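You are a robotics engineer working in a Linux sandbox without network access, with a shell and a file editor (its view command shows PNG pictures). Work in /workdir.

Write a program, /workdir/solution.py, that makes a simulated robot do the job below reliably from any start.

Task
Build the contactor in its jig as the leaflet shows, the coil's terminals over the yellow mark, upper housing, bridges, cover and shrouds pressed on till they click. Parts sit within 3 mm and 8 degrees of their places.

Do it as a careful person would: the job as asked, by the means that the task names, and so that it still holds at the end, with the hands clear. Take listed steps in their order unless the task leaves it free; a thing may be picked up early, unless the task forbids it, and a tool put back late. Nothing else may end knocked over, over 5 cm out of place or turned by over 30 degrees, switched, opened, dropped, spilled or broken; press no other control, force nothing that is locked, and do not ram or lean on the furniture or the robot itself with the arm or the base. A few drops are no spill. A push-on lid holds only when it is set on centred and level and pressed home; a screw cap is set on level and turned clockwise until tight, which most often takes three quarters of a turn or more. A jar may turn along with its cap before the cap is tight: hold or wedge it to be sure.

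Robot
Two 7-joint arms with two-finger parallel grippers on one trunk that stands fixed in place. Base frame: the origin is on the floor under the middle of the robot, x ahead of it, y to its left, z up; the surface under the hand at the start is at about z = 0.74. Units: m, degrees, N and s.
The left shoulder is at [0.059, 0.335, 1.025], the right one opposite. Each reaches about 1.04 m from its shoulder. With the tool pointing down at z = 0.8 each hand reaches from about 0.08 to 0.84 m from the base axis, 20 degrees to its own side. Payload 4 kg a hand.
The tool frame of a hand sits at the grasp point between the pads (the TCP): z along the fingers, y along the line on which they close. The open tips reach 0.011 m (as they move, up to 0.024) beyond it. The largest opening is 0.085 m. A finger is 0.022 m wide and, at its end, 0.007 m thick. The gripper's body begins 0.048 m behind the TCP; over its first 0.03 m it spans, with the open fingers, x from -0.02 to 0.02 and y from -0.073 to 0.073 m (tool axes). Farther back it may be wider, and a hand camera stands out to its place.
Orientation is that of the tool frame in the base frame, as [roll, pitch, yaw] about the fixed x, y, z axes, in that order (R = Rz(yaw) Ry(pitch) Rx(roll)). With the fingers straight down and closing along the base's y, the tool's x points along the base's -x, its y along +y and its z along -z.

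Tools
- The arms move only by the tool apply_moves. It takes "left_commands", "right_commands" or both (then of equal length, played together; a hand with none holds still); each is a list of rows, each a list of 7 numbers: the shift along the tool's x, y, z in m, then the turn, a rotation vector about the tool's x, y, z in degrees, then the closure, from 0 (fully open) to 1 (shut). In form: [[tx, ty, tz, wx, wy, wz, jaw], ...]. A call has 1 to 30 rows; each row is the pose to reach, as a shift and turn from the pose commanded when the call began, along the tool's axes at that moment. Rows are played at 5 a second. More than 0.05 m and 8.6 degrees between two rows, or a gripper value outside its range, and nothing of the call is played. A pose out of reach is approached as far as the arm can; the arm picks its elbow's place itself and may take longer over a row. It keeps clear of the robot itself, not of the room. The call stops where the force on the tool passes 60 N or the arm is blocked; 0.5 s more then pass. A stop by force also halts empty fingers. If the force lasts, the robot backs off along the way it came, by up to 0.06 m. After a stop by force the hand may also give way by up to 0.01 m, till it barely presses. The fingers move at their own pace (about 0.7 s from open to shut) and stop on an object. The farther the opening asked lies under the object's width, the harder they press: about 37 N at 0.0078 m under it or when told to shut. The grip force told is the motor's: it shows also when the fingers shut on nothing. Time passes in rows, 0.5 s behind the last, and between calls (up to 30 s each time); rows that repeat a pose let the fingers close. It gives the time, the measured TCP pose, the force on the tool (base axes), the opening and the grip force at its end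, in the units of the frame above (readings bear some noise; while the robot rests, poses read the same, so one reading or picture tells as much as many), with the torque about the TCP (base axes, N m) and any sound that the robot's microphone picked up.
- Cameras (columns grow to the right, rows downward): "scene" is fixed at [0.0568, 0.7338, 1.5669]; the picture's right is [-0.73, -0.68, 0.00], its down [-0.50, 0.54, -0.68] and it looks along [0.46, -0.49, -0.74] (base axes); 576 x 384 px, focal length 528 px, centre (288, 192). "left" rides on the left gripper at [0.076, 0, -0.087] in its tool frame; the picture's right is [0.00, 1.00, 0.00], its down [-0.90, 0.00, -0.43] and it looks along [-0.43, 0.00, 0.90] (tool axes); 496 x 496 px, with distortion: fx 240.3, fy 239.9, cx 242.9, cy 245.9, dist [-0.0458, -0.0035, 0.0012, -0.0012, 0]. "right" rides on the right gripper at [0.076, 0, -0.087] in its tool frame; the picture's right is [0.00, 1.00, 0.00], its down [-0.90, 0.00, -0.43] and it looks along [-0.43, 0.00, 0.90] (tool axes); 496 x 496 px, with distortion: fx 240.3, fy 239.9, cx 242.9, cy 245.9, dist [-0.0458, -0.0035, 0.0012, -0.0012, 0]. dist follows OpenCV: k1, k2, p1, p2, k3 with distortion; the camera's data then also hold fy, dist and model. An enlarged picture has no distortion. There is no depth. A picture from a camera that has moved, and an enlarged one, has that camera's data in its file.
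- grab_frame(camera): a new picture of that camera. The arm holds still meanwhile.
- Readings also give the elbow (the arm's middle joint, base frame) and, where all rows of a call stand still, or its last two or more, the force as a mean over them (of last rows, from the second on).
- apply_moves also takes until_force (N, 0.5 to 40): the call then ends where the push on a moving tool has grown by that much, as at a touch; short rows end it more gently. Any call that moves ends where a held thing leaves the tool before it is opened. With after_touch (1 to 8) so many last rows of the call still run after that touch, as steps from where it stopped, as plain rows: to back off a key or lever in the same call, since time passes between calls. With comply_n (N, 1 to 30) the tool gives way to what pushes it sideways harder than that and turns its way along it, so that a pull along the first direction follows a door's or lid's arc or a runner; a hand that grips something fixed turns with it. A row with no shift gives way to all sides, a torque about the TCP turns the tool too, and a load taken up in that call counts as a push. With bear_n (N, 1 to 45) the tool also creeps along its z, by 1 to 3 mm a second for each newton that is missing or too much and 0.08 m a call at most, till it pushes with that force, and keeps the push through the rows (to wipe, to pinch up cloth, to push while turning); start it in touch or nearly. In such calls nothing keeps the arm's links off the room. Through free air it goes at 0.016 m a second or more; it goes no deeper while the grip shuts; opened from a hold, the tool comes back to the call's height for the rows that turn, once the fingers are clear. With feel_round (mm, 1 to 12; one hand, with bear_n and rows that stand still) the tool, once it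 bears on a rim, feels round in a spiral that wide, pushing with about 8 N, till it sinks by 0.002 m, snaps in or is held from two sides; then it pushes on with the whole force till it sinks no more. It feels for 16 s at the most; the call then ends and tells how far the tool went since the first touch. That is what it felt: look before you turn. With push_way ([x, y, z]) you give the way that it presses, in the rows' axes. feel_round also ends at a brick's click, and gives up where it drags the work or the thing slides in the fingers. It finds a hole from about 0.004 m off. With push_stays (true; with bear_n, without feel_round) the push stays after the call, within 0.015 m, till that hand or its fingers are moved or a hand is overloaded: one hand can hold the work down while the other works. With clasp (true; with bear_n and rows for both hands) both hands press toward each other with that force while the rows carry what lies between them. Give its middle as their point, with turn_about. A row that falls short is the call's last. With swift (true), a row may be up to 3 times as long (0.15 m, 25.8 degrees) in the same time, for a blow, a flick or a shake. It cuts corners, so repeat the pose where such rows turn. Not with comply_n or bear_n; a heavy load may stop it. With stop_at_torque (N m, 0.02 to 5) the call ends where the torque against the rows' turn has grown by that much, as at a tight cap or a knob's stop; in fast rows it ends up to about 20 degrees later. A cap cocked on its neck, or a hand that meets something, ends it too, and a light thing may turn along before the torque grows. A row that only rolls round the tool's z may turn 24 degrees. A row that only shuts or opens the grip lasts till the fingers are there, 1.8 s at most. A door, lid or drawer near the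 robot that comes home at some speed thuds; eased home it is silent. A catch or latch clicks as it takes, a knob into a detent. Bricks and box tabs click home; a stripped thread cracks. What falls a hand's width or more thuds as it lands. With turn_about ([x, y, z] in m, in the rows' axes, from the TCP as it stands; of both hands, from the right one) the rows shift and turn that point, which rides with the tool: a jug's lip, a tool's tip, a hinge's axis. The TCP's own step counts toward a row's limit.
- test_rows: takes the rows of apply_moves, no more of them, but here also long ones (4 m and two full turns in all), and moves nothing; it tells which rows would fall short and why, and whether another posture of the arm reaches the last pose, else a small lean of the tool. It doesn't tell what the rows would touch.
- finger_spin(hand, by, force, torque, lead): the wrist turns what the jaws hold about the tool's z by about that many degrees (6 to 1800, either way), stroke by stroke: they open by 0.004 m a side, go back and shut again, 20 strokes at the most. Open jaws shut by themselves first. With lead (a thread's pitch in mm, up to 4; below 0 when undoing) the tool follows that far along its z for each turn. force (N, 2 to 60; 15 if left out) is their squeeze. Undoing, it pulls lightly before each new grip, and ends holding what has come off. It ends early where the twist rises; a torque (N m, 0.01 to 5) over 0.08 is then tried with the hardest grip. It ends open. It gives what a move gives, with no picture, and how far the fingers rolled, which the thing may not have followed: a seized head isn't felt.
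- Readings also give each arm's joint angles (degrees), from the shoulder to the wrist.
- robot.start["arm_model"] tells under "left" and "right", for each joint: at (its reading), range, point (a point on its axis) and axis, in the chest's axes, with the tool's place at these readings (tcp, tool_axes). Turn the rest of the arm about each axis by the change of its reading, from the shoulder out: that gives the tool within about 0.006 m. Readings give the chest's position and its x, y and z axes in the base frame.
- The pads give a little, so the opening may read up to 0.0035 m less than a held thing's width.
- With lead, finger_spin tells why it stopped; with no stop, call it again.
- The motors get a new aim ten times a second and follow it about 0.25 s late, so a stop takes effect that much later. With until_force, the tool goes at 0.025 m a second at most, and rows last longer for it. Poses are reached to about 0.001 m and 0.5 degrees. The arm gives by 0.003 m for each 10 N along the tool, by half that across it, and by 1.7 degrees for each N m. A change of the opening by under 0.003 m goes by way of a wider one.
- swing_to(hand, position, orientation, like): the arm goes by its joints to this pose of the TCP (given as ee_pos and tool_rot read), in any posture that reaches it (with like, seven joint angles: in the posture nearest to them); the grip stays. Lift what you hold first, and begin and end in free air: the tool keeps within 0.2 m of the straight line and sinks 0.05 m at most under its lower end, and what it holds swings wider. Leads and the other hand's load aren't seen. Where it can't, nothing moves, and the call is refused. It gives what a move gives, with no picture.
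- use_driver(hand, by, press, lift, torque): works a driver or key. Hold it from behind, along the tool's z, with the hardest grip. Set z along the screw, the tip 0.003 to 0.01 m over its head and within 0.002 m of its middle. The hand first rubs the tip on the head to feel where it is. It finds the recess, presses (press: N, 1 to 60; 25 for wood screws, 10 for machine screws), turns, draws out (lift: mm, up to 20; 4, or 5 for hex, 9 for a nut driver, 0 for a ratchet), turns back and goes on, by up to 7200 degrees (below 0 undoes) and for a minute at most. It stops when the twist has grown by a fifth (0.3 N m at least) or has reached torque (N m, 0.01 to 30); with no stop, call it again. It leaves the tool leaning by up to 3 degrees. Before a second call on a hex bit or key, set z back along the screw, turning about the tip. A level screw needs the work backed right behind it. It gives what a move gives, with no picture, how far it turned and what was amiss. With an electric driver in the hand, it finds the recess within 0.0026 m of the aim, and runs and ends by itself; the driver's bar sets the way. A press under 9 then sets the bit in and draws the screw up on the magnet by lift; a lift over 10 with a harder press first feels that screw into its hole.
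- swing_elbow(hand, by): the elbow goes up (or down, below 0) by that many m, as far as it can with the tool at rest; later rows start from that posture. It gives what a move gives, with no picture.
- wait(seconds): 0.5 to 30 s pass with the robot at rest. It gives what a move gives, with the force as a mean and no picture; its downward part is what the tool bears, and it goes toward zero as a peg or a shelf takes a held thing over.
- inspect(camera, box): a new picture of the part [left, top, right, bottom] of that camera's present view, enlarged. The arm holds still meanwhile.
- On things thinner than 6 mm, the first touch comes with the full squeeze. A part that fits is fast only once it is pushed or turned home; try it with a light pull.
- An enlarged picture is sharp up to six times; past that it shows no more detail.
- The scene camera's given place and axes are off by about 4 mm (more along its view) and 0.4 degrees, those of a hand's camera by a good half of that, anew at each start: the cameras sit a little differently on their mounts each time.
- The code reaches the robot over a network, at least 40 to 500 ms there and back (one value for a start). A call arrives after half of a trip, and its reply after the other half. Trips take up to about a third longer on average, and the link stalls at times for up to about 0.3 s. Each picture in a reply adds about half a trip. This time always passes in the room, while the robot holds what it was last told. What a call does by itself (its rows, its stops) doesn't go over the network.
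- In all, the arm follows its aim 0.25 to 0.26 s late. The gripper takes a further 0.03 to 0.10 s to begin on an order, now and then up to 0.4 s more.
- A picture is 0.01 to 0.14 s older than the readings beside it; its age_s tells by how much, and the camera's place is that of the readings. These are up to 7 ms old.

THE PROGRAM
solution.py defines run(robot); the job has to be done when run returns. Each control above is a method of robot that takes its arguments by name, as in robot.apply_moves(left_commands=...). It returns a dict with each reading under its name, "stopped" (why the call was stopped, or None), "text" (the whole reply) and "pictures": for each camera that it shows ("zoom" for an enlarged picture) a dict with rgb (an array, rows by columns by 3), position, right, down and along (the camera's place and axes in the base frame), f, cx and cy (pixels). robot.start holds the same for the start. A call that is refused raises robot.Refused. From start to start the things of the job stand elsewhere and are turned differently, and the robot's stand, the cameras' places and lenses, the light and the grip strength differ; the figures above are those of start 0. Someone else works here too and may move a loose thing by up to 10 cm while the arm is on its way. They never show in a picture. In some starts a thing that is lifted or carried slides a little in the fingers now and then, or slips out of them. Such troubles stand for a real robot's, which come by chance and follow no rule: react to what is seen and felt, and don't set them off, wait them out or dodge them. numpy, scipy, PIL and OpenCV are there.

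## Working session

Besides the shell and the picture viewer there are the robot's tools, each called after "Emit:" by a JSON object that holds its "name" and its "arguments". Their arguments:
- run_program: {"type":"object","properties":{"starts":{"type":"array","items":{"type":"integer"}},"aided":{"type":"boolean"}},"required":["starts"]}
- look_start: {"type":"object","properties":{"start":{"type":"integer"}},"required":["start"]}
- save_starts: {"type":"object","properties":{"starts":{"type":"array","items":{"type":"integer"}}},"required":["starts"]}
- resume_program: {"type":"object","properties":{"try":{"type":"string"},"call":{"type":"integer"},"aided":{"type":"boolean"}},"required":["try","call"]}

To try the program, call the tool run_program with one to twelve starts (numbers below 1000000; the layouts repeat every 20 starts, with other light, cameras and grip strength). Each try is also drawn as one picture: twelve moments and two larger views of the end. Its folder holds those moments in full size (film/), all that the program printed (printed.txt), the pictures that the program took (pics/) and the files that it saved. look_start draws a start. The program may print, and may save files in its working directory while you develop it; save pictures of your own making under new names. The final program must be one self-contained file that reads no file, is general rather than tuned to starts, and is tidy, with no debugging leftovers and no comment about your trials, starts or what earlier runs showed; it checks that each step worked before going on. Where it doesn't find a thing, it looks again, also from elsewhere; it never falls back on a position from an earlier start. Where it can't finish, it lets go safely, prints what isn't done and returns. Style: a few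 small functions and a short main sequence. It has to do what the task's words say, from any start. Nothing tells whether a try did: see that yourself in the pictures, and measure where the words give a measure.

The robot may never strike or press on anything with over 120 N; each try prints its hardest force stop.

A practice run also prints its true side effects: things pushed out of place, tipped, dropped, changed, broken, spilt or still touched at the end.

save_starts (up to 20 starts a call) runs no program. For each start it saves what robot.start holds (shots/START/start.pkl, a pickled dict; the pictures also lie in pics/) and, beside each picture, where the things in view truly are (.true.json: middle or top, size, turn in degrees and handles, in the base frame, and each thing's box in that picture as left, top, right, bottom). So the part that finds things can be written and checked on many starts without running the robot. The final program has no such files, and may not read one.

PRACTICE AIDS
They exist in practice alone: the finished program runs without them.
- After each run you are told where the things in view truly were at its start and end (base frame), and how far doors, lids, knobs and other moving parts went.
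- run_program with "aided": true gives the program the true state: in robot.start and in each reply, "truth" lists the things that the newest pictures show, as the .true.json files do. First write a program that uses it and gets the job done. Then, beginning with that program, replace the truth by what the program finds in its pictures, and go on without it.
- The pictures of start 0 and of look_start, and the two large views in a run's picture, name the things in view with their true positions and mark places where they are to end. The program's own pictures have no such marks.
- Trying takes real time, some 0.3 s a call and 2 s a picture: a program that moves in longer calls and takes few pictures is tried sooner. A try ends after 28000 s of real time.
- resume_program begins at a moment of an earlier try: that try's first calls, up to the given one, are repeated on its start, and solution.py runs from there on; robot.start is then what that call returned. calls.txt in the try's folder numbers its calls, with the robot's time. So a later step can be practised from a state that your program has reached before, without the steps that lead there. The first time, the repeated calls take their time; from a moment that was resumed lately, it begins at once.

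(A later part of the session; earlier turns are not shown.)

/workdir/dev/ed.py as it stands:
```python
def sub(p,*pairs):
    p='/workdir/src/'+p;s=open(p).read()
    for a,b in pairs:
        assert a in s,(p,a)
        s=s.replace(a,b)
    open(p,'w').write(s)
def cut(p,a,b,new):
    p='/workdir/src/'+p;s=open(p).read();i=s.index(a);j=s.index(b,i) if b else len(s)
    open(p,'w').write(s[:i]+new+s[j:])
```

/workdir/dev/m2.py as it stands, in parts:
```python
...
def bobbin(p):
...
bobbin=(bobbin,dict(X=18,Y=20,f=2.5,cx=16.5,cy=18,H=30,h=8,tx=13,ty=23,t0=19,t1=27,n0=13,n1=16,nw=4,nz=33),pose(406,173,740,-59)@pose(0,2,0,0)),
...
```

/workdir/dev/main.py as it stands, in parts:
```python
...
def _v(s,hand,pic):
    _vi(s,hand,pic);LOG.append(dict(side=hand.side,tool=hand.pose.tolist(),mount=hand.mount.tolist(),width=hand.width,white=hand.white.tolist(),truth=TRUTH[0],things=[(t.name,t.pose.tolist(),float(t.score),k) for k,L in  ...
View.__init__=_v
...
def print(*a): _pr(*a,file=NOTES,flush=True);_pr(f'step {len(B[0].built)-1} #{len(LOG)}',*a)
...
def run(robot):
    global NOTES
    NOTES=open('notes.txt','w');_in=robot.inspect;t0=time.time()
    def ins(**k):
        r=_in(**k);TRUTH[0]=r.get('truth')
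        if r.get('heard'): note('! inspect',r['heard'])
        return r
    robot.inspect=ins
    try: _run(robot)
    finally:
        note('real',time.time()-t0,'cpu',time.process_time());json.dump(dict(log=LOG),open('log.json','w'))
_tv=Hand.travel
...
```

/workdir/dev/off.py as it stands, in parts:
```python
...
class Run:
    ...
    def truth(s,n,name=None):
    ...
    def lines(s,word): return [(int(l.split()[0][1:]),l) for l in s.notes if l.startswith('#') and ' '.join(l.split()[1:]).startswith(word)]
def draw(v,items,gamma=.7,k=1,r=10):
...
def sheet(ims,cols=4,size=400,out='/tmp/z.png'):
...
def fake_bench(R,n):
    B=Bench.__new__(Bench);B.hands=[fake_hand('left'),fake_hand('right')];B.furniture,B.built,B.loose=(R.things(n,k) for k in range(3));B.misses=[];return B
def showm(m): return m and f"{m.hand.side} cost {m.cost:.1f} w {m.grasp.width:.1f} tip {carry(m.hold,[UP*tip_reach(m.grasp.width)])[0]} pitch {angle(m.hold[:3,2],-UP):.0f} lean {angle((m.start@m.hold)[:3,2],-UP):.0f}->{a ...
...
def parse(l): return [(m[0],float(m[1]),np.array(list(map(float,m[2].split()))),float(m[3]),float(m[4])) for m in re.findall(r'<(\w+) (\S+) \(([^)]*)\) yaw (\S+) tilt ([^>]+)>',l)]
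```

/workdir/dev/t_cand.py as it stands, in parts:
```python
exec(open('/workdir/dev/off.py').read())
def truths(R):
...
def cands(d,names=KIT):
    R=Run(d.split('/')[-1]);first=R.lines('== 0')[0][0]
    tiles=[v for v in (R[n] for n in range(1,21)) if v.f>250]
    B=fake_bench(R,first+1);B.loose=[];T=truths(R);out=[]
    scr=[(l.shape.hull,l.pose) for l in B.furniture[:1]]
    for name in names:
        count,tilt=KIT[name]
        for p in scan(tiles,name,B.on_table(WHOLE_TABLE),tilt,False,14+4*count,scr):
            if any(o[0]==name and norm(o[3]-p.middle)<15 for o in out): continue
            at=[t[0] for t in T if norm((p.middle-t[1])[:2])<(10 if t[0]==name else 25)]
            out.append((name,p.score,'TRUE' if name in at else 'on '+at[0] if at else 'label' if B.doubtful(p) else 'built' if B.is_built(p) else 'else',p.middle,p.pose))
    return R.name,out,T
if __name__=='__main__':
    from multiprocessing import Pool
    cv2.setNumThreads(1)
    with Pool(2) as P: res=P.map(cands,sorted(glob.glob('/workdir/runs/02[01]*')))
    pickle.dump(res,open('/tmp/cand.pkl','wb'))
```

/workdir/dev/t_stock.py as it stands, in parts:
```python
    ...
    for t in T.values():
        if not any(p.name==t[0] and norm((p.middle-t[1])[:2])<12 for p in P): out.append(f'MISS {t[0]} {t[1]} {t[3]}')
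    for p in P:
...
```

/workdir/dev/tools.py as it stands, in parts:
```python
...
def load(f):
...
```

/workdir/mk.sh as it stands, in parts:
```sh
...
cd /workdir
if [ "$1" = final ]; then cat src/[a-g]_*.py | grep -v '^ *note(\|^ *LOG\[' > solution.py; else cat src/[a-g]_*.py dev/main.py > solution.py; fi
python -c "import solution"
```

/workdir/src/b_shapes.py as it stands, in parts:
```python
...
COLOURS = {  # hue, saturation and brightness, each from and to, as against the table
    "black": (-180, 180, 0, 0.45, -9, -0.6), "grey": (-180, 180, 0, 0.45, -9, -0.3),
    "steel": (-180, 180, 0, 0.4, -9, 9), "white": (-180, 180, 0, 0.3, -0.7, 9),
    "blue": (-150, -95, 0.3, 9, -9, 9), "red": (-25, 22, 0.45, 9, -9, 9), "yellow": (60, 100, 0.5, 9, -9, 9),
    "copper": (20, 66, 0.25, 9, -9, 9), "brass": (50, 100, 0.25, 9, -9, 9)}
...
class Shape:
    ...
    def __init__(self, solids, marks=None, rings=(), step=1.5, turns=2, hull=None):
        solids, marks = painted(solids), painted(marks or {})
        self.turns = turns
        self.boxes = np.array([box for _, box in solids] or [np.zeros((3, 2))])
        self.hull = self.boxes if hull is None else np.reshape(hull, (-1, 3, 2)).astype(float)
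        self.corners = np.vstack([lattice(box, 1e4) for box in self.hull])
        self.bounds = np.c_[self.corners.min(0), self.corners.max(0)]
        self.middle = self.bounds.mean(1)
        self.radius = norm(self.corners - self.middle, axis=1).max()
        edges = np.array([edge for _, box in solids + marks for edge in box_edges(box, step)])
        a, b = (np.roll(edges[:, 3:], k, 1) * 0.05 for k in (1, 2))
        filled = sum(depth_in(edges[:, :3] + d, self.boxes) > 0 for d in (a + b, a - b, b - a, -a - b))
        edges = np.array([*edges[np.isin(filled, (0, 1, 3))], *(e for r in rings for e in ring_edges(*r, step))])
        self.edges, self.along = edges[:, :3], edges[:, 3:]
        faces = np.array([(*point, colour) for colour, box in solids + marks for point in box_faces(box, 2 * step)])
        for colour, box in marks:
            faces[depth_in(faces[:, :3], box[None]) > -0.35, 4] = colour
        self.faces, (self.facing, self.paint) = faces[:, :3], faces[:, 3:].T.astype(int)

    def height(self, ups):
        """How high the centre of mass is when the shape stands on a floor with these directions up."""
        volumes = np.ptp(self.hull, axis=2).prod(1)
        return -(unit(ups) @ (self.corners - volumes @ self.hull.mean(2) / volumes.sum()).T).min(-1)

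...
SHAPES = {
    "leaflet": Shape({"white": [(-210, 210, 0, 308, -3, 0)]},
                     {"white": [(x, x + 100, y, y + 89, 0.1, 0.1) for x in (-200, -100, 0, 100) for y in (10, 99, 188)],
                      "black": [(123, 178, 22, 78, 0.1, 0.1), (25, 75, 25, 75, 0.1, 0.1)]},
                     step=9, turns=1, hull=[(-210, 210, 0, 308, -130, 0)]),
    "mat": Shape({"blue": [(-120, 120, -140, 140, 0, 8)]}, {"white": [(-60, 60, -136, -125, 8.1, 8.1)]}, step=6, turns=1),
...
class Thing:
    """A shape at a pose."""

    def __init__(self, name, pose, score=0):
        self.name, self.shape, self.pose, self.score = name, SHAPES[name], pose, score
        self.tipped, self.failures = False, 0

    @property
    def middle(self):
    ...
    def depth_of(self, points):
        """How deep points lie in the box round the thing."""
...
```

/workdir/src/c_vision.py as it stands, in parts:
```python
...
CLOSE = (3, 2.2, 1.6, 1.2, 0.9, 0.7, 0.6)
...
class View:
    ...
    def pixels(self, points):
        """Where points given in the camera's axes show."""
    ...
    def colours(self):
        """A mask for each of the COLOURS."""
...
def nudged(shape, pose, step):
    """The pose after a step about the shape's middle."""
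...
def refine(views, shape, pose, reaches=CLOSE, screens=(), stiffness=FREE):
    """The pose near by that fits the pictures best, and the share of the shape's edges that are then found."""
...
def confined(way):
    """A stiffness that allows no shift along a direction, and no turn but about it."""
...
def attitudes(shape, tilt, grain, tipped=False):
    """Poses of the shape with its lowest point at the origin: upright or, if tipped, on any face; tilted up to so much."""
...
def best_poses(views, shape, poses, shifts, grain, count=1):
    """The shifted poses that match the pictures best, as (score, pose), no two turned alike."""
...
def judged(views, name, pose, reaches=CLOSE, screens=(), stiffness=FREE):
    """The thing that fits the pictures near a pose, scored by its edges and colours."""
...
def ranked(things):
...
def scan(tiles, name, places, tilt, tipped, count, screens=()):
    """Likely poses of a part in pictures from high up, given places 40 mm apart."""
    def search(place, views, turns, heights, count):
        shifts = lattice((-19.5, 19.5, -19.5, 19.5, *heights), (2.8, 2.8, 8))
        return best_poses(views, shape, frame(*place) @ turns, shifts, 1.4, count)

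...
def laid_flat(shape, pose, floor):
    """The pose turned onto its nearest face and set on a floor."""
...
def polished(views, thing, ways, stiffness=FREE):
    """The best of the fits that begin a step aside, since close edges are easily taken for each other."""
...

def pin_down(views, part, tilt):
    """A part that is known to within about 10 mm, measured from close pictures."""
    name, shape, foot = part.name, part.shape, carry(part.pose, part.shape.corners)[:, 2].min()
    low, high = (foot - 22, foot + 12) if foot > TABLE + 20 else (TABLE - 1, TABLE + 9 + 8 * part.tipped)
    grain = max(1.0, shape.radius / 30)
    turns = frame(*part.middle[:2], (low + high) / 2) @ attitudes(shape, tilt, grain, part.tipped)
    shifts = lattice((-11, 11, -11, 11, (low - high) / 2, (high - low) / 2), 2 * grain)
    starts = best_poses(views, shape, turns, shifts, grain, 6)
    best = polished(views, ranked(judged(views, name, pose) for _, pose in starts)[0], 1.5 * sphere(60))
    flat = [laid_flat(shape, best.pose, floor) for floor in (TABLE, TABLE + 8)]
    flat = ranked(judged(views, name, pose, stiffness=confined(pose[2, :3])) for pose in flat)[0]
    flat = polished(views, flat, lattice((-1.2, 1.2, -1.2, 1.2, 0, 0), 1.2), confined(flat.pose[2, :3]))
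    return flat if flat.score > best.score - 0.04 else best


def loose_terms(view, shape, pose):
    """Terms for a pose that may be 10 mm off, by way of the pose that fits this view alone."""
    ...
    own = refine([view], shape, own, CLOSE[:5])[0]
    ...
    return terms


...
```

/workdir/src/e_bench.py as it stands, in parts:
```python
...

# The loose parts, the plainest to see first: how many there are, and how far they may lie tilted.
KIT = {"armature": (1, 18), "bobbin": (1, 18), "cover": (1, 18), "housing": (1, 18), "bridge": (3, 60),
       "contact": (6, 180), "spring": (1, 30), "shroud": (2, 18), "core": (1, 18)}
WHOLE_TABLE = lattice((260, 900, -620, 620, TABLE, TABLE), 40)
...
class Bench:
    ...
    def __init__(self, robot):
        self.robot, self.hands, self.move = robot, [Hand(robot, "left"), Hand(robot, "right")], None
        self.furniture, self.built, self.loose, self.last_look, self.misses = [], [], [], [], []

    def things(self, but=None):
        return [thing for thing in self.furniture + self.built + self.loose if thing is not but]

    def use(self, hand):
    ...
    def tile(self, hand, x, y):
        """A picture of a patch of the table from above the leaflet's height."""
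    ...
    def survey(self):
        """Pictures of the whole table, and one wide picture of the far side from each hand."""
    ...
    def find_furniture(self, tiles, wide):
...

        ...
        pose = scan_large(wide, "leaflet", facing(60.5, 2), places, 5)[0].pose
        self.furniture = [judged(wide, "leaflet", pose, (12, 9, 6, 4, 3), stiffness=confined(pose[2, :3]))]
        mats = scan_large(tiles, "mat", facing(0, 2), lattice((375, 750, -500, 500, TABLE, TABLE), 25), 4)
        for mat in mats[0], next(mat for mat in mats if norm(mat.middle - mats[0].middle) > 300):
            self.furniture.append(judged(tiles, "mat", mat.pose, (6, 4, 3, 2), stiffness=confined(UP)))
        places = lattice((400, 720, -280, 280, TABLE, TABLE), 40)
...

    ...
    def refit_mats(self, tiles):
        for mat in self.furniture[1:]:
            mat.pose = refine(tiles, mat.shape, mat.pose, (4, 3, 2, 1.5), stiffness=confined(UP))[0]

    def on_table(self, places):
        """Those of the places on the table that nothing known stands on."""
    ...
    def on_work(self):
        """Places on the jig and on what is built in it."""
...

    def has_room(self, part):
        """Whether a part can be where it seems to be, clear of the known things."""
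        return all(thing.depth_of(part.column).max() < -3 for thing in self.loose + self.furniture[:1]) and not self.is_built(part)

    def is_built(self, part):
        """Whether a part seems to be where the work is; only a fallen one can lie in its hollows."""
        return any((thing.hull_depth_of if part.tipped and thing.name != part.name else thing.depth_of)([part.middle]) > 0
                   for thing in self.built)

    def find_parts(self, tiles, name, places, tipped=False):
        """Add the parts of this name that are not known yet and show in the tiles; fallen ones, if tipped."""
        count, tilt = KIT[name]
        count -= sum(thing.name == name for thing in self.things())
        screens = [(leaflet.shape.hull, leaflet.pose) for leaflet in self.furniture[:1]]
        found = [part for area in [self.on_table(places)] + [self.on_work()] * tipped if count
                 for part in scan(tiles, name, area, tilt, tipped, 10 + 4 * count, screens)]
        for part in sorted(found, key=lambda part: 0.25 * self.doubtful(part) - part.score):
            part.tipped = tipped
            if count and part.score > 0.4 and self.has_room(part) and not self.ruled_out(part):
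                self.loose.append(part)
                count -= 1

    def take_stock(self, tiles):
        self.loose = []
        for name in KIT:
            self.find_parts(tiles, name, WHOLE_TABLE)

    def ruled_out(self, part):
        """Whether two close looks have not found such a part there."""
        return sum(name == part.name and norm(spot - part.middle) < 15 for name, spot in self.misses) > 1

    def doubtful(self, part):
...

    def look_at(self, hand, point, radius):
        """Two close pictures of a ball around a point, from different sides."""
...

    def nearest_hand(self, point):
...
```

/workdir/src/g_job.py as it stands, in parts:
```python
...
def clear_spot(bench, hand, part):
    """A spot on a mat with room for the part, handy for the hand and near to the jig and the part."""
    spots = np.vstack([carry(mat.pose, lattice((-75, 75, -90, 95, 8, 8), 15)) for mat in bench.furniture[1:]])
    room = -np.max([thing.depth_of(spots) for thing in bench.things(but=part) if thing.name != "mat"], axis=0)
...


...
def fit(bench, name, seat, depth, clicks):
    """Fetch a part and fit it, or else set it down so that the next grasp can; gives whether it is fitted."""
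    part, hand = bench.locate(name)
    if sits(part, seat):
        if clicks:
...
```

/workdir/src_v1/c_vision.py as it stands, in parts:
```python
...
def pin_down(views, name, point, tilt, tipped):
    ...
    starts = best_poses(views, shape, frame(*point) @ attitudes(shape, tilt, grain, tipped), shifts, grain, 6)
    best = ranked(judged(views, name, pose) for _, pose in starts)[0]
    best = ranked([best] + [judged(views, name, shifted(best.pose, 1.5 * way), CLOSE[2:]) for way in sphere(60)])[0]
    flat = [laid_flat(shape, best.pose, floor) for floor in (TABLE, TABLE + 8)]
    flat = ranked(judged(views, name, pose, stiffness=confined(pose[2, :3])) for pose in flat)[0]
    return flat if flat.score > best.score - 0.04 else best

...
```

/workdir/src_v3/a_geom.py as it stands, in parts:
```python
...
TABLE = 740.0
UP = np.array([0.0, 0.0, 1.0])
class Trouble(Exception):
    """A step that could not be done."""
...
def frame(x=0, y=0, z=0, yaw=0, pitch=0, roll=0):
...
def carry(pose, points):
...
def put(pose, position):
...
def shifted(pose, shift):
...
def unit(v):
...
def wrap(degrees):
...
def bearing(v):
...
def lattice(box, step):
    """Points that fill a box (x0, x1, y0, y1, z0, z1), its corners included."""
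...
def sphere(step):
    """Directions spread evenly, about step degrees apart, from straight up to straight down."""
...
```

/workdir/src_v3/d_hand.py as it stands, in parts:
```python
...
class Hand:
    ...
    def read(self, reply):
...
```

```bash
cd /workdir; python - <<'E'
exec(open('dev/ed.py').read())
sub('b_shapes.py',('''        self.radius = norm(self.corners - self.middle, axis=1).max()
''','''        self.radius = norm(self.corners - self.middle, axis=1).max()
        self.mass_centre = np.average(self.hull.mean(2), 0, np.ptp(self.hull, axis=2).prod(1) + 1e-9)
'''),('''        volumes = np.ptp(self.hull, axis=2).prod(1)
        return -(unit(ups) @ (self.corners - volumes @ self.hull.mean(2) / volumes.sum()).T).min(-1)''','''        return -(unit(ups) @ (self.corners - self.mass_centre).T).min(-1)'''),
('''        self.turns = turns
        self.boxes''','''        self.turns = turns
        self.boxes'''),
('''    def __init__(self, name, pose, score=0):
        self.name, self.shape, self.pose, self.score = name, SHAPES[name], pose, score
        self.tipped, self.failures = False, 0
''','''    def __init__(self, name, pose, score=0, tipped=False):
        self.name, self.shape, self.pose, self.score = name, SHAPES[name], pose, score
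        self.tipped, self.failures = tipped, 0
'''))
cut('c_vision.py','def pin_down','def loose_terms','''def floor_under(part, mats):
    """The height of the floor that a part would lie flat on; None at a mat's edge, where it may lean."""
    def on_mat(points):
        return max(mat.depth_of(points * [1, 1, 0] + (TABLE + 4) * UP).max() for mat in mats)

    pose = laid_flat(part.shape, part.pose, TABLE)
    edges = carry(pose, part.shape.edges)
    if on_mat(carry(pose, [part.shape.mass_centre])) > 2:
        return TABLE + 8
    return TABLE if on_mat(edges[edges[:, 2] < TABLE + 8]) < -1 else None


def pin_down(views, part, tilt, mats):
    """A part that is known to within about 10 mm, measured from close pictures."""
    name, shape, foot = part.name, part.shape, carry(part.pose, part.shape.corners)[:, 2].min()
    low, high = (foot - 22, foot + 12) if foot > TABLE + 20 else (TABLE - 1, TABLE + 9 + 8 * part.tipped)
    grain = max(1.0, shape.radius / 30)
    turns = frame(*part.middle[:2], (low + high) / 2) @ attitudes(shape, tilt, grain, part.tipped)
    shifts = lattice((-11, 11, -11, 11, (low - high) / 2, (high - low) / 2), 2 * grain)
    starts = best_poses(views, shape, turns, shifts, grain, 6)
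    best = polished(views, ranked(judged(views, name, pose) for _, pose in starts)[0], 1.5 * sphere(60))
    floor = floor_under(best, mats)
    flat = [laid_flat(shape, best.pose, height) for height in ([floor] if floor else [TABLE, TABLE + 8])]
    flat = ranked(judged(views, name, pose, stiffness=confined(pose[2, :3])) for pose in flat)[0]
    flat = polished(views, flat, lattice((-1.2, 1.2, -1.2, 1.2, 0, 0), 1.2), confined(flat.pose[2, :3]))
    note("flat", floor, flat.score, best.score)
    return flat if flat.score > best.score - (0.1 if floor else 0) else best


''')
cut('e_bench.py','    def has_room','    def look_at','''    def has_room(self, part):
        """Whether a part can be where it seems to be, clear of the known things."""
        others = self.loose + self.furniture[:1]
        return all(thing.depth_of(part.column).max() < -3 for thing in others) and not self.is_built(part)

    def is_built(self, part):
        """Whether a part seems to be where the work is; only a fallen one can lie in its hollows."""
        return any((thing.hull_depth_of if part.tipped and thing.name != part.name else thing.depth_of)([part.middle]) > 0
                   for thing in self.built)

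    def doubtful(self, part):
        """Whether the letters of a mat's label, or a fitted part of the same kind, could pass for this part."""
        spots = [carry(inv(mat.pose), [part.middle])[0] for mat in self.mats]
        return (part.name in ("core", "shroud") and any(abs(x) < 62 and abs(y + 130) < 10 for x, y, _ in spots)
                or any(thing.name == part.name and thing.depth_of(part.column).max() > -5 for thing in self.built))

    def candidates(self, tiles, names, places, tipped=False):
        """Parts of these names that seem to lie at the places, the likeliest first; if tipped, on any face."""
        screens = [(self.leaflet.shape.hull, self.leaflet.pose)]
        found = [Thing(name, part.pose, part.score, tipped) for name in names
                 for part in scan(tiles, name, places, KIT[name][1], tipped, 10 + 4 * KIT[name][0], screens)]
        return sorted((part for part in found if part.score > 0.4), key=lambda part: self.doubtful(part) / 6 - part.score)

    def take_stock(self, tiles):
        """Find the loose parts, the plainest to see first."""
        for names in ("armature", "bobbin", "cover", "housing"), ("bridge", "contact", "spring", "shroud"), ("core",):
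            for part in self.candidates(tiles, names, self.on_table(WHOLE_TABLE)):
                if sum(other.name == part.name for other in self.loose) < KIT[part.name][0] and self.has_room(part):
                    self.loose.append(part)

''')
cut('e_bench.py','    def search(',None,'''    def measure(self, part):
        """Correct a part's pose by a close look; gives whether it is there."""
        views = self.look_at(self.nearest_hand(part.middle), part.middle, part.shape.radius + 18)
        seen = pin_down(views, part, KIT[part.name][1], self.mats)
        note("close", part, seen)
        there = seen.score > 0.32 and not self.is_built(Thing(part.name, seen.pose, tipped=True))
        if there:
            part.pose, part.score = seen.pose, seen.score
            self.loose = [part] + [other for other in self.loose if other is not part and part.depth_of(other.column).max() < 0]
        return there

    def haunts(self, point):
        """Tiles and places where a missing part may be: around a point if one is given, on the table, on the work."""
        if point is not None:
            places = lattice((-120, 120, -120, 120, TABLE, TABLE), 40) + point * [1, 1, 0]
            yield self.tile(self.nearest_hand(point), *point[:2]), self.on_table(places)
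        tiles = self.survey()[0]
        yield tiles, self.on_table(WHOLE_TABLE)
        yield tiles, self.on_work()

    def search(self, name, point):
        """Find a missing part, however it lies."""
        for tiles, places in self.haunts(point):
            tried = []
            note("search", name, point, len(tiles), len(places))
            for part in self.candidates(tiles, [name], places, True):
                if len(tried) < 4 and self.has_room(part) and all(norm(part.middle - spot) > 12 for spot in tried):
                    tried.append(part.middle)
                    if self.measure(part):
                        return part
        raise Trouble("no %s is to be seen" % name)

    def locate(self, name):
        """A loose part of this name, measured closely: one that was lost, else the nearest to the jig."""
        def turn_of(part):
            return part.failures * 1000 + norm(part.middle - self.built[0].middle) if part.score > 0 else 0

        part = min((part for part in self.loose if part.name == name), key=turn_of, default=None)
        if part is None:
            return self.search(name, None)
        if part.score > 0 and self.measure(part):
            return part
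        self.loose.remove(part)
        return self.search(name, part.middle)


''')
sub('e_bench.py',('''# The loose parts, the plainest to see first: how many''','''# The loose parts: how many'''),
('''        self.furniture, self.built, self.loose, self.last_look, self.misses = [], [], [], [], []

    def things(self, but=None):
        return [thing for thing in self.furniture + self.built + self.loose if thing is not but]
''','''        self.leaflet, self.mats, self.built, self.loose, self.last_look = None, [], [], [], []

    def things(self, but=None):
        return [thing for thing in [self.leaflet, *self.mats, *self.built, *self.loose] if thing and thing is not but]
'''),
('self.furniture = [judged(wide, "leaflet", pose, (12, 9, 6, 4, 3), stiffness=confined(pose[2, :3]))]','self.leaflet = judged(wide, "leaflet", pose, (12, 9, 6, 4, 3), stiffness=confined(pose[2, :3]))'),
('self.furniture.append(judged','self.mats.append(judged'),
('for mat in self.furniture[1:]:','for mat in self.mats:'),
('''        others = self.loose + self.furniture[:1]
        return all(thing.depth_of(part.column).max() < -3 for thing in others) and not self.is_built(part)''','''        crowded = any(thing.depth_of(part.column).max() > -3 for thing in [self.leaflet, *self.loose])
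        return not crowded and not self.is_built(part)'''))
sub('g_job.py',('bench.furniture[1:]','bench.mats'),('''    part, hand = bench.locate(name)
''','''    part = bench.locate(name)
    hand = bench.nearest_hand(part.middle)
'''))
s=open('dev/main.py').read().replace('(B[0].furniture,B[0].built','(B[0].leaflet and [B[0].leaflet]+B[0].mats or [],B[0].built').replace("note('real',time.time()-t0,'cpu',time.process_time())","note('real',time.time()-t0,'cpu',time.process_time(),'MB',__import__('resource').getrusage(0).ru_maxrss//1000)");open('dev/main.py','w').write(s)
s=open('dev/off.py').read().replace("B.furniture,B.built,B.loose=(R.things(n,k) for k in range(3));B.misses=[]","F,B.built,B.loose=(R.things(n,k) for k in range(3));B.leaflet,B.mats=F[0],F[1:]");open('dev/off.py','w').write(s)
E
sed -i 's/B.furniture\[:1\]/[B.leaflet]/' dev/t_cand.py
cat > dev/t_pin.py <<'E'
__name__='x'
exec(open('/workdir/dev/t_cand.py').read())
NOTE=[None]
def note(*a): NOTE[0]=a
def job(d):
    R=Run(d.split('/')[-1]);first=R.lines('== 0')[0][0];B=fake_bench(R,first+1);old=B.loose;B.loose=[]
    tiles=[v for v in (R[n] for n in range(1,21)) if v.f>250];T=truths(R);t0=time.process_time()
    B.take_stock(tiles);out=[]
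    for t in T:
        if not any(p.name==t[0] and norm((p.middle-t[1])[:2])<6 for p in B.loose): out.append(f'MISS {t[0]} {t[1]} {t[3]}')
    print(R.name,len(B.loose),out,round(time.process_time()-t0),flush=True);res=[]
    for n,l in R.lines('close'):
        a,b=parse(l)[:2];near=[p for p in B.loose if norm(p.middle-a[2])<20]
        if not near: continue
        V=[R[n-1],R[n]];s=pin_down(V,near[0],KIT[near[0].name][1],B.mats);fl=NOTE[0]
        t=[t for t in R.truth(n,s.name) if norm(t[1]-s.middle)<12]
        cross={}
        if R.name[-1] in '024':
          for o in ('contact','bridge','spring','core','shroud'):
            if o!=s.name and (s.name,o) not in [r[-1] for r in res]:
                c=pin_down(V,Thing(o,put(np.eye(4),[*s.middle[:2]-SHAPES[o].middle[:2],TABLE]),tipped=True),KIT[o][1],B.mats);res.append(('cross',c.score,(s.name,o)))
        if t: res.append((R.name,n,s.name,s.score,s.middle-t[0][1],s.tilt,t[0][3],fl[1:]))
    return res
import __main__;__main__.job=job;job.__module__='__main__'
from multiprocessing import Pool
cv2.setNumThreads(1)
with Pool(2) as P: res=sum(P.map(job,sorted(glob.glob('/workdir/runs/02[01]*')),1),[])
pickle.dump(res,open('/tmp/pin.pkl','wb'))
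E
./mk.sh; (OMP_NUM_THREADS=1 python dev/t_pin.py > /tmp/pin.txt 2>&1; echo done >> /tmp/pin.txt) ; cat /tmp/pin.txt
```

```text
Still running in the background as job /tmp/bash_jobs.1000/e9cd1f38b2dd (pid 3704).
```

```bash
cd /workdir; cat /tmp/pin.txt; cat > /tmp/d.py <<'E'
import pickle,numpy as np,collections
np.set_printoptions(precision=1,suppress=True)
res=pickle.load(open('/tmp/pin.pkl','rb'));C=collections.defaultdict(list);S=collections.defaultdict(list)
for r in res:
    if r[0]=='cross': C[r[2][1]].append((round(float(r[1]),2),r[2][0]))
    else:
        S[r[2]].append(r[3])
        if np.linalg.norm(r[4])>1.6 or min(abs(r[5]-(r[6] or 0)),99)>2.5: print(r[:3],round(r[3],2),r[4],round(r[5],1),r[6],r[7][0],np.round(r[7][1:],2).tolist())
for k in S: print(k,np.sort(S[k])[:3].round(2).tolist(),round(np.median(S[k]),2),sorted(C[k])[::-1][:5])
print(sorted(round(float(r[7][2]-r[7][1]),2) for r in res if r[0]!='cross' and r[7][0] and r[6]==0)[-6:], [(r[:3],r[6],r[7]) for r in res if r[0]!='cross' and r[7][0] and r[6]])
E
python /tmp/d.py
```

```text
020_start12 17 [] 37
020_start10 17 [] 38
020_start15 17 [] 30
020_start16 17 [] 30
020_start17 17 [] 30
020_start18 17 [] 29
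020_start19 17 [] 29
020_start2 17 [] 29
021_start100 17 [] 28
021_start101 17 [] 26
021_start103 17 [] 28
021_start104 17 [] 31
021_start105 17 [] 30
021_start106 17 [] 29
021_start107 17 [] 31
021_start113 17 [] 30
021_start114 17 [] 30
done
('020_start10', 68, 'cover') 0.64 [ 0.1 -0.5 -1.6] 7.0 7 None [0.39, 0.64]
('020_start12', 64, 'core') 0.49 [-0.5  0.5 -1.5] 1.1 0 None [0.47, 0.49]
('020_start15', 44, 'contact') 0.56 [-0.2  0.2 -0.3] 2.8 0 None [0.54, 0.56]
('020_start16', 60, 'cover') 0.65 [-0.8 -0.3 -1.5] 9.5 9 None [0.37, 0.65]
('020_start17', 54, 'contact') 0.51 [-0.6  0.7 -0.1] 24.2 27 None [0.25, 0.51]
('020_start18', 68, 'bobbin') 0.5 [ 0.8  0.3 -1.3] 13.0 16 None [0.25, 0.5]
('020_start19', 60, 'bobbin') 0.46 [-0.4 -3.  -0. ] 0.0 0 748.0 [0.46, 0.47]
('020_start19', 66, 'housing') 0.47 [ 0.4  2.  -2.1] 1.3 7 None [0.45, 0.47]
('020_start19', 68, 'spring') 0.53 [ 0.  -0.1 -1.4] 19.1 28 None [0.48, 0.53]
('021_start104', 70, 'cover') 0.61 [ 0.  -0.5 -1.7] 0.3 0 None [0.55, 0.61]
('021_start105', 54, 'contact') 0.53 [ 0.2 -0.1 -0.5] 125.7 123 None [0.26, 0.53]
('021_start114', 64, 'spring') 0.54 [-0.1 -0.3 -1.8] 22.8 23 None [0.47, 0.54]
contact [0.46, 0.48, 0.48] 0.52 [(0.25, 'housing'), (0.25, 'housing'), (0.23, 'housing'), (0.21, 'housing'), (0.2, 'housing')]
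bridge [0.56, 0.57, 0.58] 0.64 [(0.31, 'housing'), (0.27, 'housing'), (0.24, 'housing'), (0.22, 'core'), (0.2, 'housing')]
shroud [0.51, 0.55, 0.57] 0.61 [(0.36, 'housing'), (0.35, 'spring'), (0.34, 'housing'), (0.34, 'housing'), (0.33, 'housing')]
core [0.41, 0.42, 0.43] 0.45 [(0.52, 'housing'), (0.51, 'housing'), (0.49, 'housing'), (0.48, 'housing'), (0.45, 'housing')]
housing [0.47, 0.49, 0.49] 0.53 []
spring [0.53, 0.54, 0.54] 0.58 [(0.59, 'housing'), (0.55, 'housing'), (0.5, 'housing'), (0.5, 'bobbin'), (0.49, 'housing')]
bobbin [0.41, 0.44, 0.44] 0.5 []
armature [0.44, 0.45, 0.46] 0.49 []
cover [0.55, 0.56, 0.59] 0.61 []
[0.07, 0.08, 0.08, 0.08, 0.09, 0.12] [(('020_start12', 42, 'contact'), 16, (740.0, np.float64(0.2696272172326543), np.float64(0.5380497534223416))), (('020_start16', 50, 'shroud'), 9, (748.0, np.float64(0.3033168262000485), np.float64(0.6530233272659491))), (('020_start18', 50, 'bridge'), 5, (748.0, np.float64(0.5410291528427665), np.float64(0.6634342409533194))), (('020_start18', 52, 'shroud'), 9, (748.0, np.float64(0.47079297888747745), np.float64(0.6527394824253874))), (('020_start19', 38, 'shroud'), 9, (748.0, np.float64(0.408231264298946), np.float64(0.6432972203434081))), (('021_start100', 50, 'shroud'), 9, (748.0, np.float64(0.37601985103919267), np.float64(0.6352728831512402))), (('021_start100', 52, 'contact'), 90, (740.0, np.float64(0.5142166476887815), np.float64(0.5116573702458984))), (('021_start101', 56, 'contact'), 90, (740.0, np.float64(0.5592495160176428), np.float64(0.5584571334767137))), (('021_start106', 52, 'contact'), 90, (740.0, np.float64(0.5470587097067823), np.float64(0.5842412500680465))), (('021_start113', 54, 'shroud'), 9, (748.0, np.float64(0.4260227881164892), np.float64(0.6493370896069923)))]
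```

```bash
cd /workdir; cat > /tmp/a.py <<'E'
exec(open('/workdir/dev/off.py').read())
ims=[]
R=Run('020_start19');B=fake_bench(R,50)
for n,name in (60,'bobbin'),(66,'housing'):
    V=[R[n-1],R[n]];part=[t for t in R.things(n,2) if t.name==name][0]
    t=R.truth(n,name)[0];print(t,part)
    for d in (0,2,4):
        s=pin_down(V,Thing(name,shifted(part.pose,[d*.3,-d*.5,0])),18,B.mats);print(s,s.middle-t[1])
    for v in V: ims.append(draw(v,[s],k=2,r=12)[100:-100,100:-100])
sheet(ims,4,400)
E
python /tmp/a.py
```

```text
('bobbin', array([478., 180., 764.]), 166.0, 0) <bobbin 0.57 (475.3 183.0 762.1) yaw 167.3 tilt 16.0>
<bobbin 0.51 (478.1 179.0 764.0) yaw 165.9 tilt 0.0> [ 0.14 -0.99 -0.05]
<bobbin 0.46 (477.6 177.0 764.0) yaw -14.1 tilt 0.0> [-0.36 -3.03 -0.05]
<bobbin 0.51 (478.1 179.0 764.0) yaw 165.9 tilt 0.0> [ 0.14 -0.99 -0.05]
('housing', array([567., 431., 765.]), -23.0, 7) <housing 0.52 (569.2 432.5 768.7) yaw -23.6 tilt 8.5>
<housing 0.45 (567.3 433.4 760.6) yaw 157.5 tilt 0.0> [ 0.31  2.42 -4.4 ]
<housing 0.47 (566.1 431.7 762.7) yaw 157.6 tilt 6.5> [-0.88  0.69 -2.28]
<housing 0.46 (567.1 432.3 763.9) yaw 156.9 tilt 2.3> [ 0.13  1.29 -1.12]
```

View /tmp/z.png

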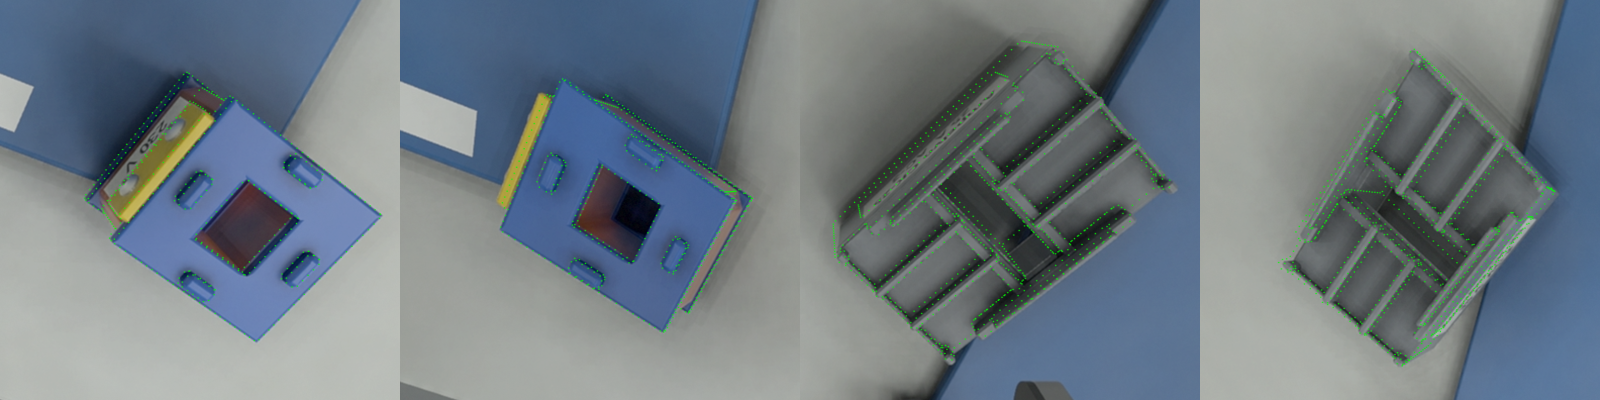

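```bash
cd /workdir; cat > /tmp/a.py <<'E'
exec(open('/workdir/dev/off.py').read())
rng=np.random.default_rng(0)
for run,n,name in ('020_start19',66,'housing'),:
    R=Run(run);B=fake_bench(R,50)
    V=[R[n-1],R[n]];part=[t for t in R.things(n,2) if t.name==name][0];t=R.truth(n,name)[0]
    out=[]
    t0=time.time()
    for k in range(60):
        p=nudged(part.shape,shifted(part.pose,t[1]-part.middle),rng.normal(size=6)*[1,1,1,3,3,1])
        out.append(judged(V,name,p,CLOSE[2:]))
    print(time.time()-t0)
    for s in ranked(out)[:40:5]: print(s,s.middle-t[1],refine(V,s.shape,s.pose,(.6,))[1].round(2))
for d in sorted(glob.glob('/workdir/runs/02[01]*')):
    R=Run(d.split('/')[-1]);B=fake_bench(R,50)
    for n,l in R.lines('close'):
        if parse(l)[0][0]=='bobbin':
            V=[R[n-1],R[n]];part=[t for t in R.things(n,2) if t.name=='bobbin'][0];s=pin_down(V,part,18,B.mats);t=R.truth(n,'bobbin')[0]
            o=polished(V,judged(V,'bobbin',s.pose@frame(yaw=180)),1.5*sphere(60))
            print(R.name[4:],round(wrap(bearing(s.pose[:3,0])-t[2])),round(s.score,2),round(o.score,2),end=' | ')
E
python /tmp/a.py
```

```text
11.692310810089111
<housing 0.49 (567.5 431.1 764.4) yaw -23.4 tilt 7.7> [ 0.51  0.06 -0.58] 0.52
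<housing 0.44 (567.9 433.2 764.8) yaw -23.4 tilt 5.8> [ 0.85  2.25 -0.22] 0.47
<housing 0.43 (567.1 430.3 763.4) yaw -22.8 tilt 6.2> [ 0.09 -0.72 -1.6 ] 0.46
<housing 0.41 (568.3 433.0 764.3) yaw -23.4 tilt 8.5> [ 1.31  1.96 -0.74] 0.42
<housing 0.39 (568.4 431.4 765.3) yaw -21.2 tilt 5.0> [1.39 0.38 0.29] 0.41
<housing 0.37 (566.8 431.7 764.5) yaw -23.5 tilt 7.0> [-0.25  0.73 -0.54] 0.4
<housing 0.36 (566.9 430.6 762.3) yaw -24.9 tilt 9.8> [-0.05 -0.42 -2.7 ] 0.39
<housing 0.35 (567.0 430.4 765.2) yaw -24.5 tilt 8.7> [ 0.04 -0.57  0.18] 0.38
start10 0 0.5 0.41 | start12 0 0.59 0.49 | start15 0 0.5 0.48 | start16 0 0.54 0.49 | start17 1 0.49 0.42 | start18 0 0.49 0.41 | start19 0 0.51 0.47 | start2 0 0.58 0.51 | start100 0 0.55 0.5 | start101 0 0.51 0.42 | start103 0 0.44 0.37 | start104 0 0.41 0.37 | start105 0 0.58 0.5 | start106 -1 0.59 0.5 | start107 0 0.46 0.41 | start113 0 0.55 0.51 | start114 0 0.44 0.39 | 
```

```bash
cd /workdir; cat > /tmp/a.py <<'E'
exec(open('/workdir/dev/off.py').read())
ims=[]
for run in '020_start15','021_start104','020_start19','021_start114':
    R=Run(run);B=fake_bench(R,50)
    for n,l in R.lines('close'):
        if parse(l)[0][0]=='bobbin':
            V=[R[n-1],R[n]];part=[t for t in R.things(n,2) if t.name=='bobbin'][0];s=pin_down(V,part,18,B.mats)
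            for v in V:
                C=v.colours();m=np.dstack([C[6],C[7],C[4]])*255;im=draw(v,[s],k=1,r=6)
                ims+=[im[80:-80,80:-80],np.uint8(m)[80:-80,80:-80]]
sheet(ims,4,330)
E
python /tmp/a.py
```

```text
(no output)
```

View /tmp/z.png

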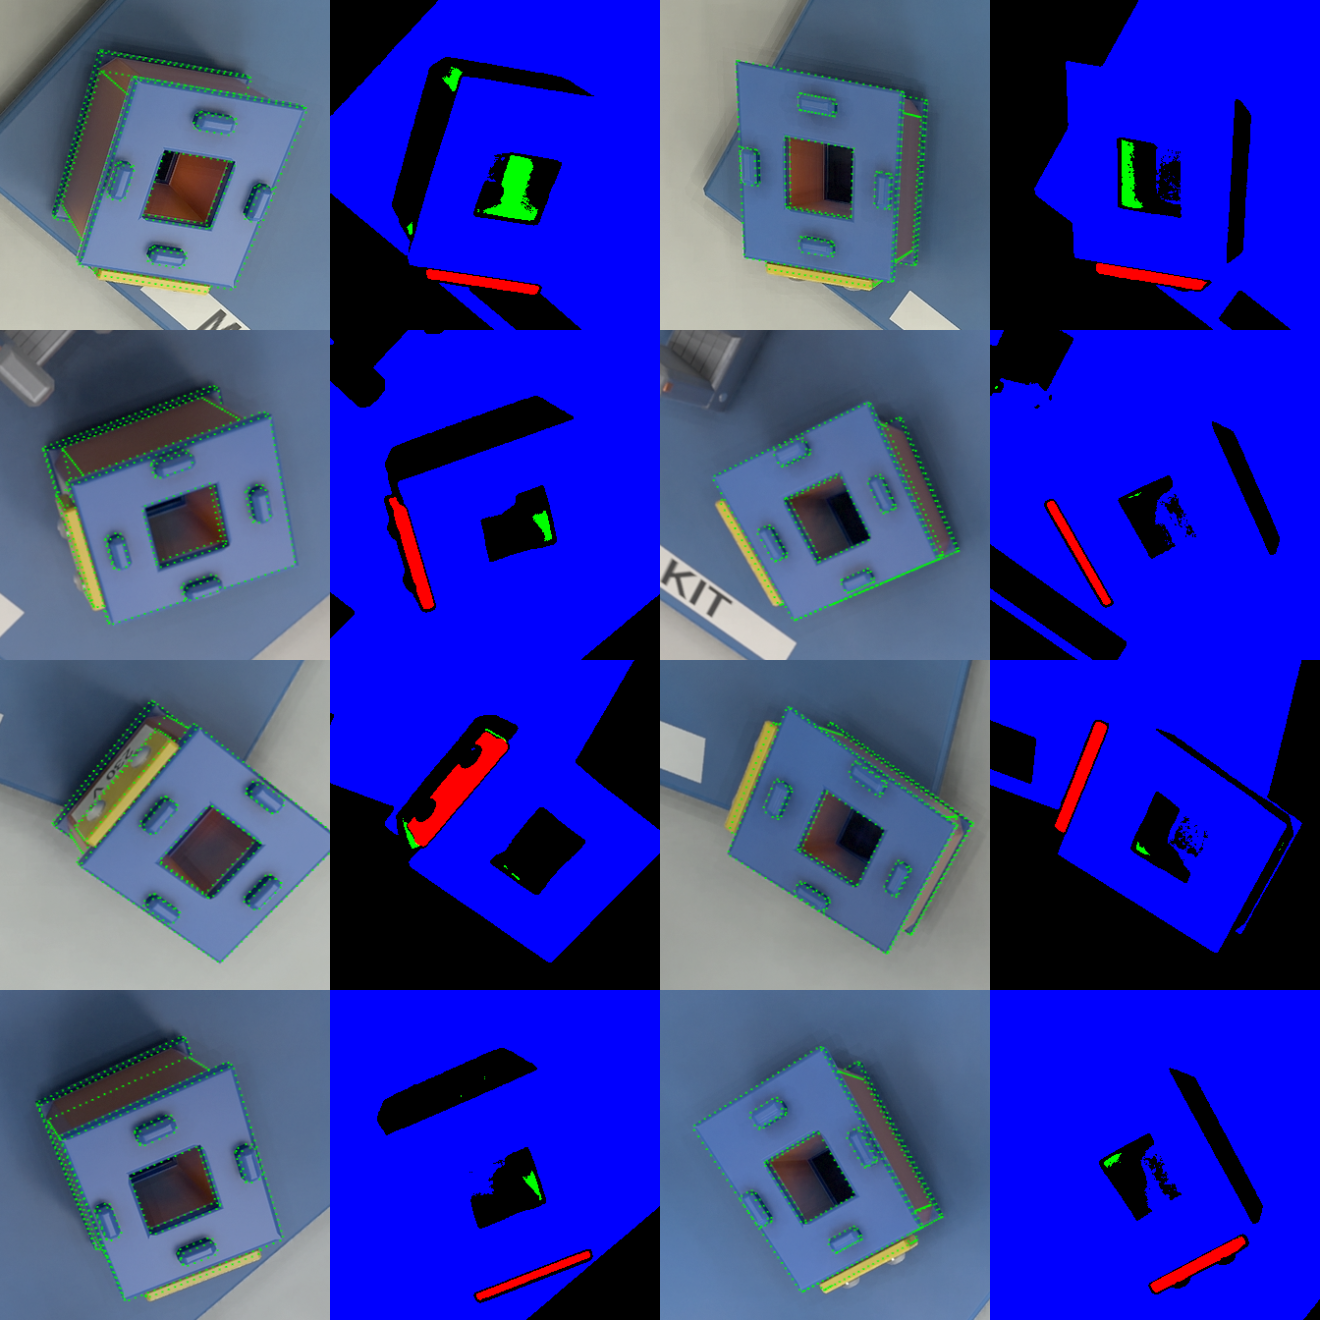

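```bash
cd /workdir; python - <<'E'
exec(open('dev/ed.py').read())
sub('c_vision.py',('''def floor_under''','''def sharpened(views, thing):
    """The best fit within 3 mm and 8 degrees, found by trying all."""
    turns = np.array([nudged(thing.shape, thing.pose, [0, 0, 0, *turn]) for turn in lattice((-8, 8, -8, 8, -2, 2), 2)])
    (_, pose), = best_poses(views, thing.shape, turns, lattice((-3, 3) * 3, 1), 0.6)
    return ranked([thing, judged(views, thing.name, pose, CLOSE[3:])])[0]


def right_way_round(views, bobbin):
    """The bobbin as it is or turned half round, whichever has its terminals where the pictures show yellow."""
    def yellow(pose):
        points = carry(pose, lattice((-12, 12, -27, -18, 27, 27), 1))
        masks = [view.colours()[list(COLOURS).index("yellow")] for view in views]
        return sum(cv2.remap(mask, np.float32([view.pixels(carry(inv(view.camera), points))]), None, cv2.INTER_LINEAR).sum()
                   for view, mask in zip(views, masks))

    note("yellow", yellow(bobbin.pose), yellow(bobbin.pose @ frame(yaw=180)))
    return judged(views, "bobbin", max((bobbin.pose, bobbin.pose @ frame(yaw=180)), key=yellow), CLOSE[3:])


def floor_under'''),
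('''    best = polished(views, ranked(judged(views, name, pose) for _, pose in starts)[0], 1.5 * sphere(60))
''','''    best = ranked(judged(views, name, pose) for _, pose in starts)[0]
    if name == "bobbin":
        best = right_way_round(views, best)
    best = polished(views, sharpened(views, best), 1.5 * sphere(60))
'''))
E
cat > dev/t_pin.py <<'E'
__name__='x'
exec(open('/workdir/dev/t_cand.py').read())
NOTE=[]
def note(*a): NOTE.append(a)
def job(d):
    R=Run(d.split('/')[-1]);first=R.lines('== 0')[0][0];B=fake_bench(R,first+1);res=[];rng=np.random.default_rng(1)
    for n,l in R.lines('close'):
        a,b=parse(l)[:2];near=[p for p in B.loose if norm(p.middle-a[2])<2 and b[1]>.33]
        if not near or (a[0] in('contact','bridge') and b[4]<3 and n%3): continue
        for k in range(3 if a[0] in ('housing','bobbin') else 1):
            V=[R[n-1],R[n]];t0=time.time();s=pin_down(V,Thing(a[0],shifted(near[0].pose,rng.normal(size=3)*[2,2,0])),KIT[a[0]][1],B.mats);fl=NOTE[-1]
            t=[t for t in R.truth(n,s.name) if norm(t[1]-s.middle)<12]
            if t: res.append((R.name,n,s.name,s.score,s.middle-t[0][1],s.tilt,t[0][3],fl[1:],time.time()-t0,NOTE[-2] if a[0]=='bobbin' else 0,wrap(bearing(s.pose[:3,0])-t[0][2])))
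    return res
import __main__;__main__.job=job;job.__module__='__main__'
from multiprocessing import Pool
cv2.setNumThreads(1)
with Pool(2) as P: res=sum(P.map(job,sorted(glob.glob('/workdir/runs/02[01]*')),1),[])
pickle.dump(res,open('/tmp/pin.pkl','wb'))
E
cat >> /tmp/d.py <<'E'
print('time',np.mean([r[8] for r in res]),[(round(float(r[9][1])),round(float(r[9][2])),round(r[10])) for r in res if r[9]][::3],[r[:2] for r in res if r[9] and abs(r[10])>4])
E
sed -i 's/, \[(r\[:3\],r\[6\],r\[7\]) for.*$/)/' /tmp/d.py
time OMP_NUM_THREADS=1 python dev/t_pin.py; python /tmp/d.py
```

```text
('020_start16', 60, 'cover') 0.66 [-0.7 -0.3 -1.5] 9.4 9 None [0.37, 0.66]
('020_start17', 54, 'contact') 0.52 [-0.6  0.8 -0.2] 24.1 27 None [0.25, 0.52]
('020_start18', 68, 'bobbin') 0.49 [ 0.9  0.2 -0.8] 12.8 16 None [0.26, 0.49]
('020_start19', 66, 'housing') 0.5 [-0.3  0.1 -2.3] 9.5 7 None [0.43, 0.5]
('020_start19', 68, 'spring') 0.54 [ 0.5 -0.1  0.1] 22.1 28 None [0.48, 0.54]
('021_start104', 70, 'cover') 0.61 [ 0.  -0.6 -1.7] 0.3 0 None [0.56, 0.61]
('021_start113', 42, 'contact') 0.56 [-0.1 -0.1  0.2] 3.0 0 None [0.56, 0.56]
('021_start114', 40, 'contact') 0.52 [ 0.1  0.6 -0.9] 92.6 90 None [0.42, 0.52]
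('021_start114', 60, 'housing') 0.51 [-0.2  0.3 -1.8] 7.1 7 None [0.46, 0.51]
bridge [0.57, 0.58, 0.58] 0.64 []
contact [0.48, 0.49, 0.49] 0.52 []
shroud [0.51, 0.55, 0.57] 0.61 []
core [0.42, 0.42, 0.43] 0.45 []
housing [0.49, 0.49, 0.5] 0.53 []
spring [0.54, 0.54, 0.55] 0.58 []
bobbin [0.41, 0.41, 0.41] 0.51 []
armature [0.45, 0.46, 0.46] 0.49 []
cover [0.55, 0.56, 0.59] 0.61 []
[0.07, 0.08, 0.08, 0.08, 0.09, 0.12]
time 1.8853023677575784 [(133, 0, 0), (148, 0, 0), (132, 0, 0), (149, 0, 0), (145, 0, 1), (144, 0, 0), (180, 0, 0), (124, 0, 0), (130, 0, 0), (123, 0, 0), (142, 0, 0), (125, 0, 0), (144, 0, 0), (190, 0, 0), (207, 0, 0), (124, 0, 0), (103, 0, 0)] []
real	4m6.411s
user	7m47.641s
sys	0m4.545s
```

```bash
cd /workdir; python - <<'E'
import glob,collections,numpy as np
S=collections.defaultdict(list);L=collections.defaultdict(list)
for f in glob.glob('runs/01[57]*/notes.txt'):
    name=None
    for l in open(f):
        w=l.split()
        if len(w)>3 and w[1]=='==': name=w[3]
        if len(w)>2 and w[1]=='placed': S[name].append(float(w[2]))
        if len(w)>3 and w[1]=='last': L[name].append(float(w[3]))
for k in S: print(k,sorted(S[k])[:4],np.median(S[k]),'last look',sorted(L[k])[:6],np.median(L[k]))
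E
```

```text
core [0.46, 0.47, 0.48, 0.48] 0.51 last look [0.1, 0.17, 0.28, 0.3, 0.31, 0.36] 0.445
bobbin [0.49, 0.51, 0.51, 0.53] 0.545 last look [0.44, 0.49, 0.5, 0.51, 0.51, 0.51] 0.52
spring [0.57, 0.62, 0.62, 0.63] 0.64 last look [0.5, 0.54, 0.55, 0.59, 0.59, 0.59] 0.59
armature [0.46, 0.47, 0.48, 0.51] 0.515 last look [-0.42, 0.45, 0.45, 0.46, 0.47, 0.48] 0.48
housing [0.53, 0.54, 0.56, 0.56] 0.57 last look [-0.16, 0.45, 0.46, 0.48, 0.48, 0.49] 0.52
contact [0.47, 0.47, 0.49, 0.51] 0.58 last look [0.42, 0.43, 0.43, 0.44, 0.45, 0.45] 0.56
bridge [0.5, 0.52, 0.52, 0.52] 0.66 last look [-0.21, -0.2, 0.54, 0.55, 0.56, 0.56] 0.62
cover [0.59, 0.59, 0.6, 0.6] 0.61 last look [0.54, 0.57, 0.6, 0.61, 0.62, 0.63] 0.63
shroud [0.44, 0.46, 0.46, 0.46] 0.55 last look [0.3, 0.33, 0.34, 0.38, 0.38, 0.39] 0.56
```

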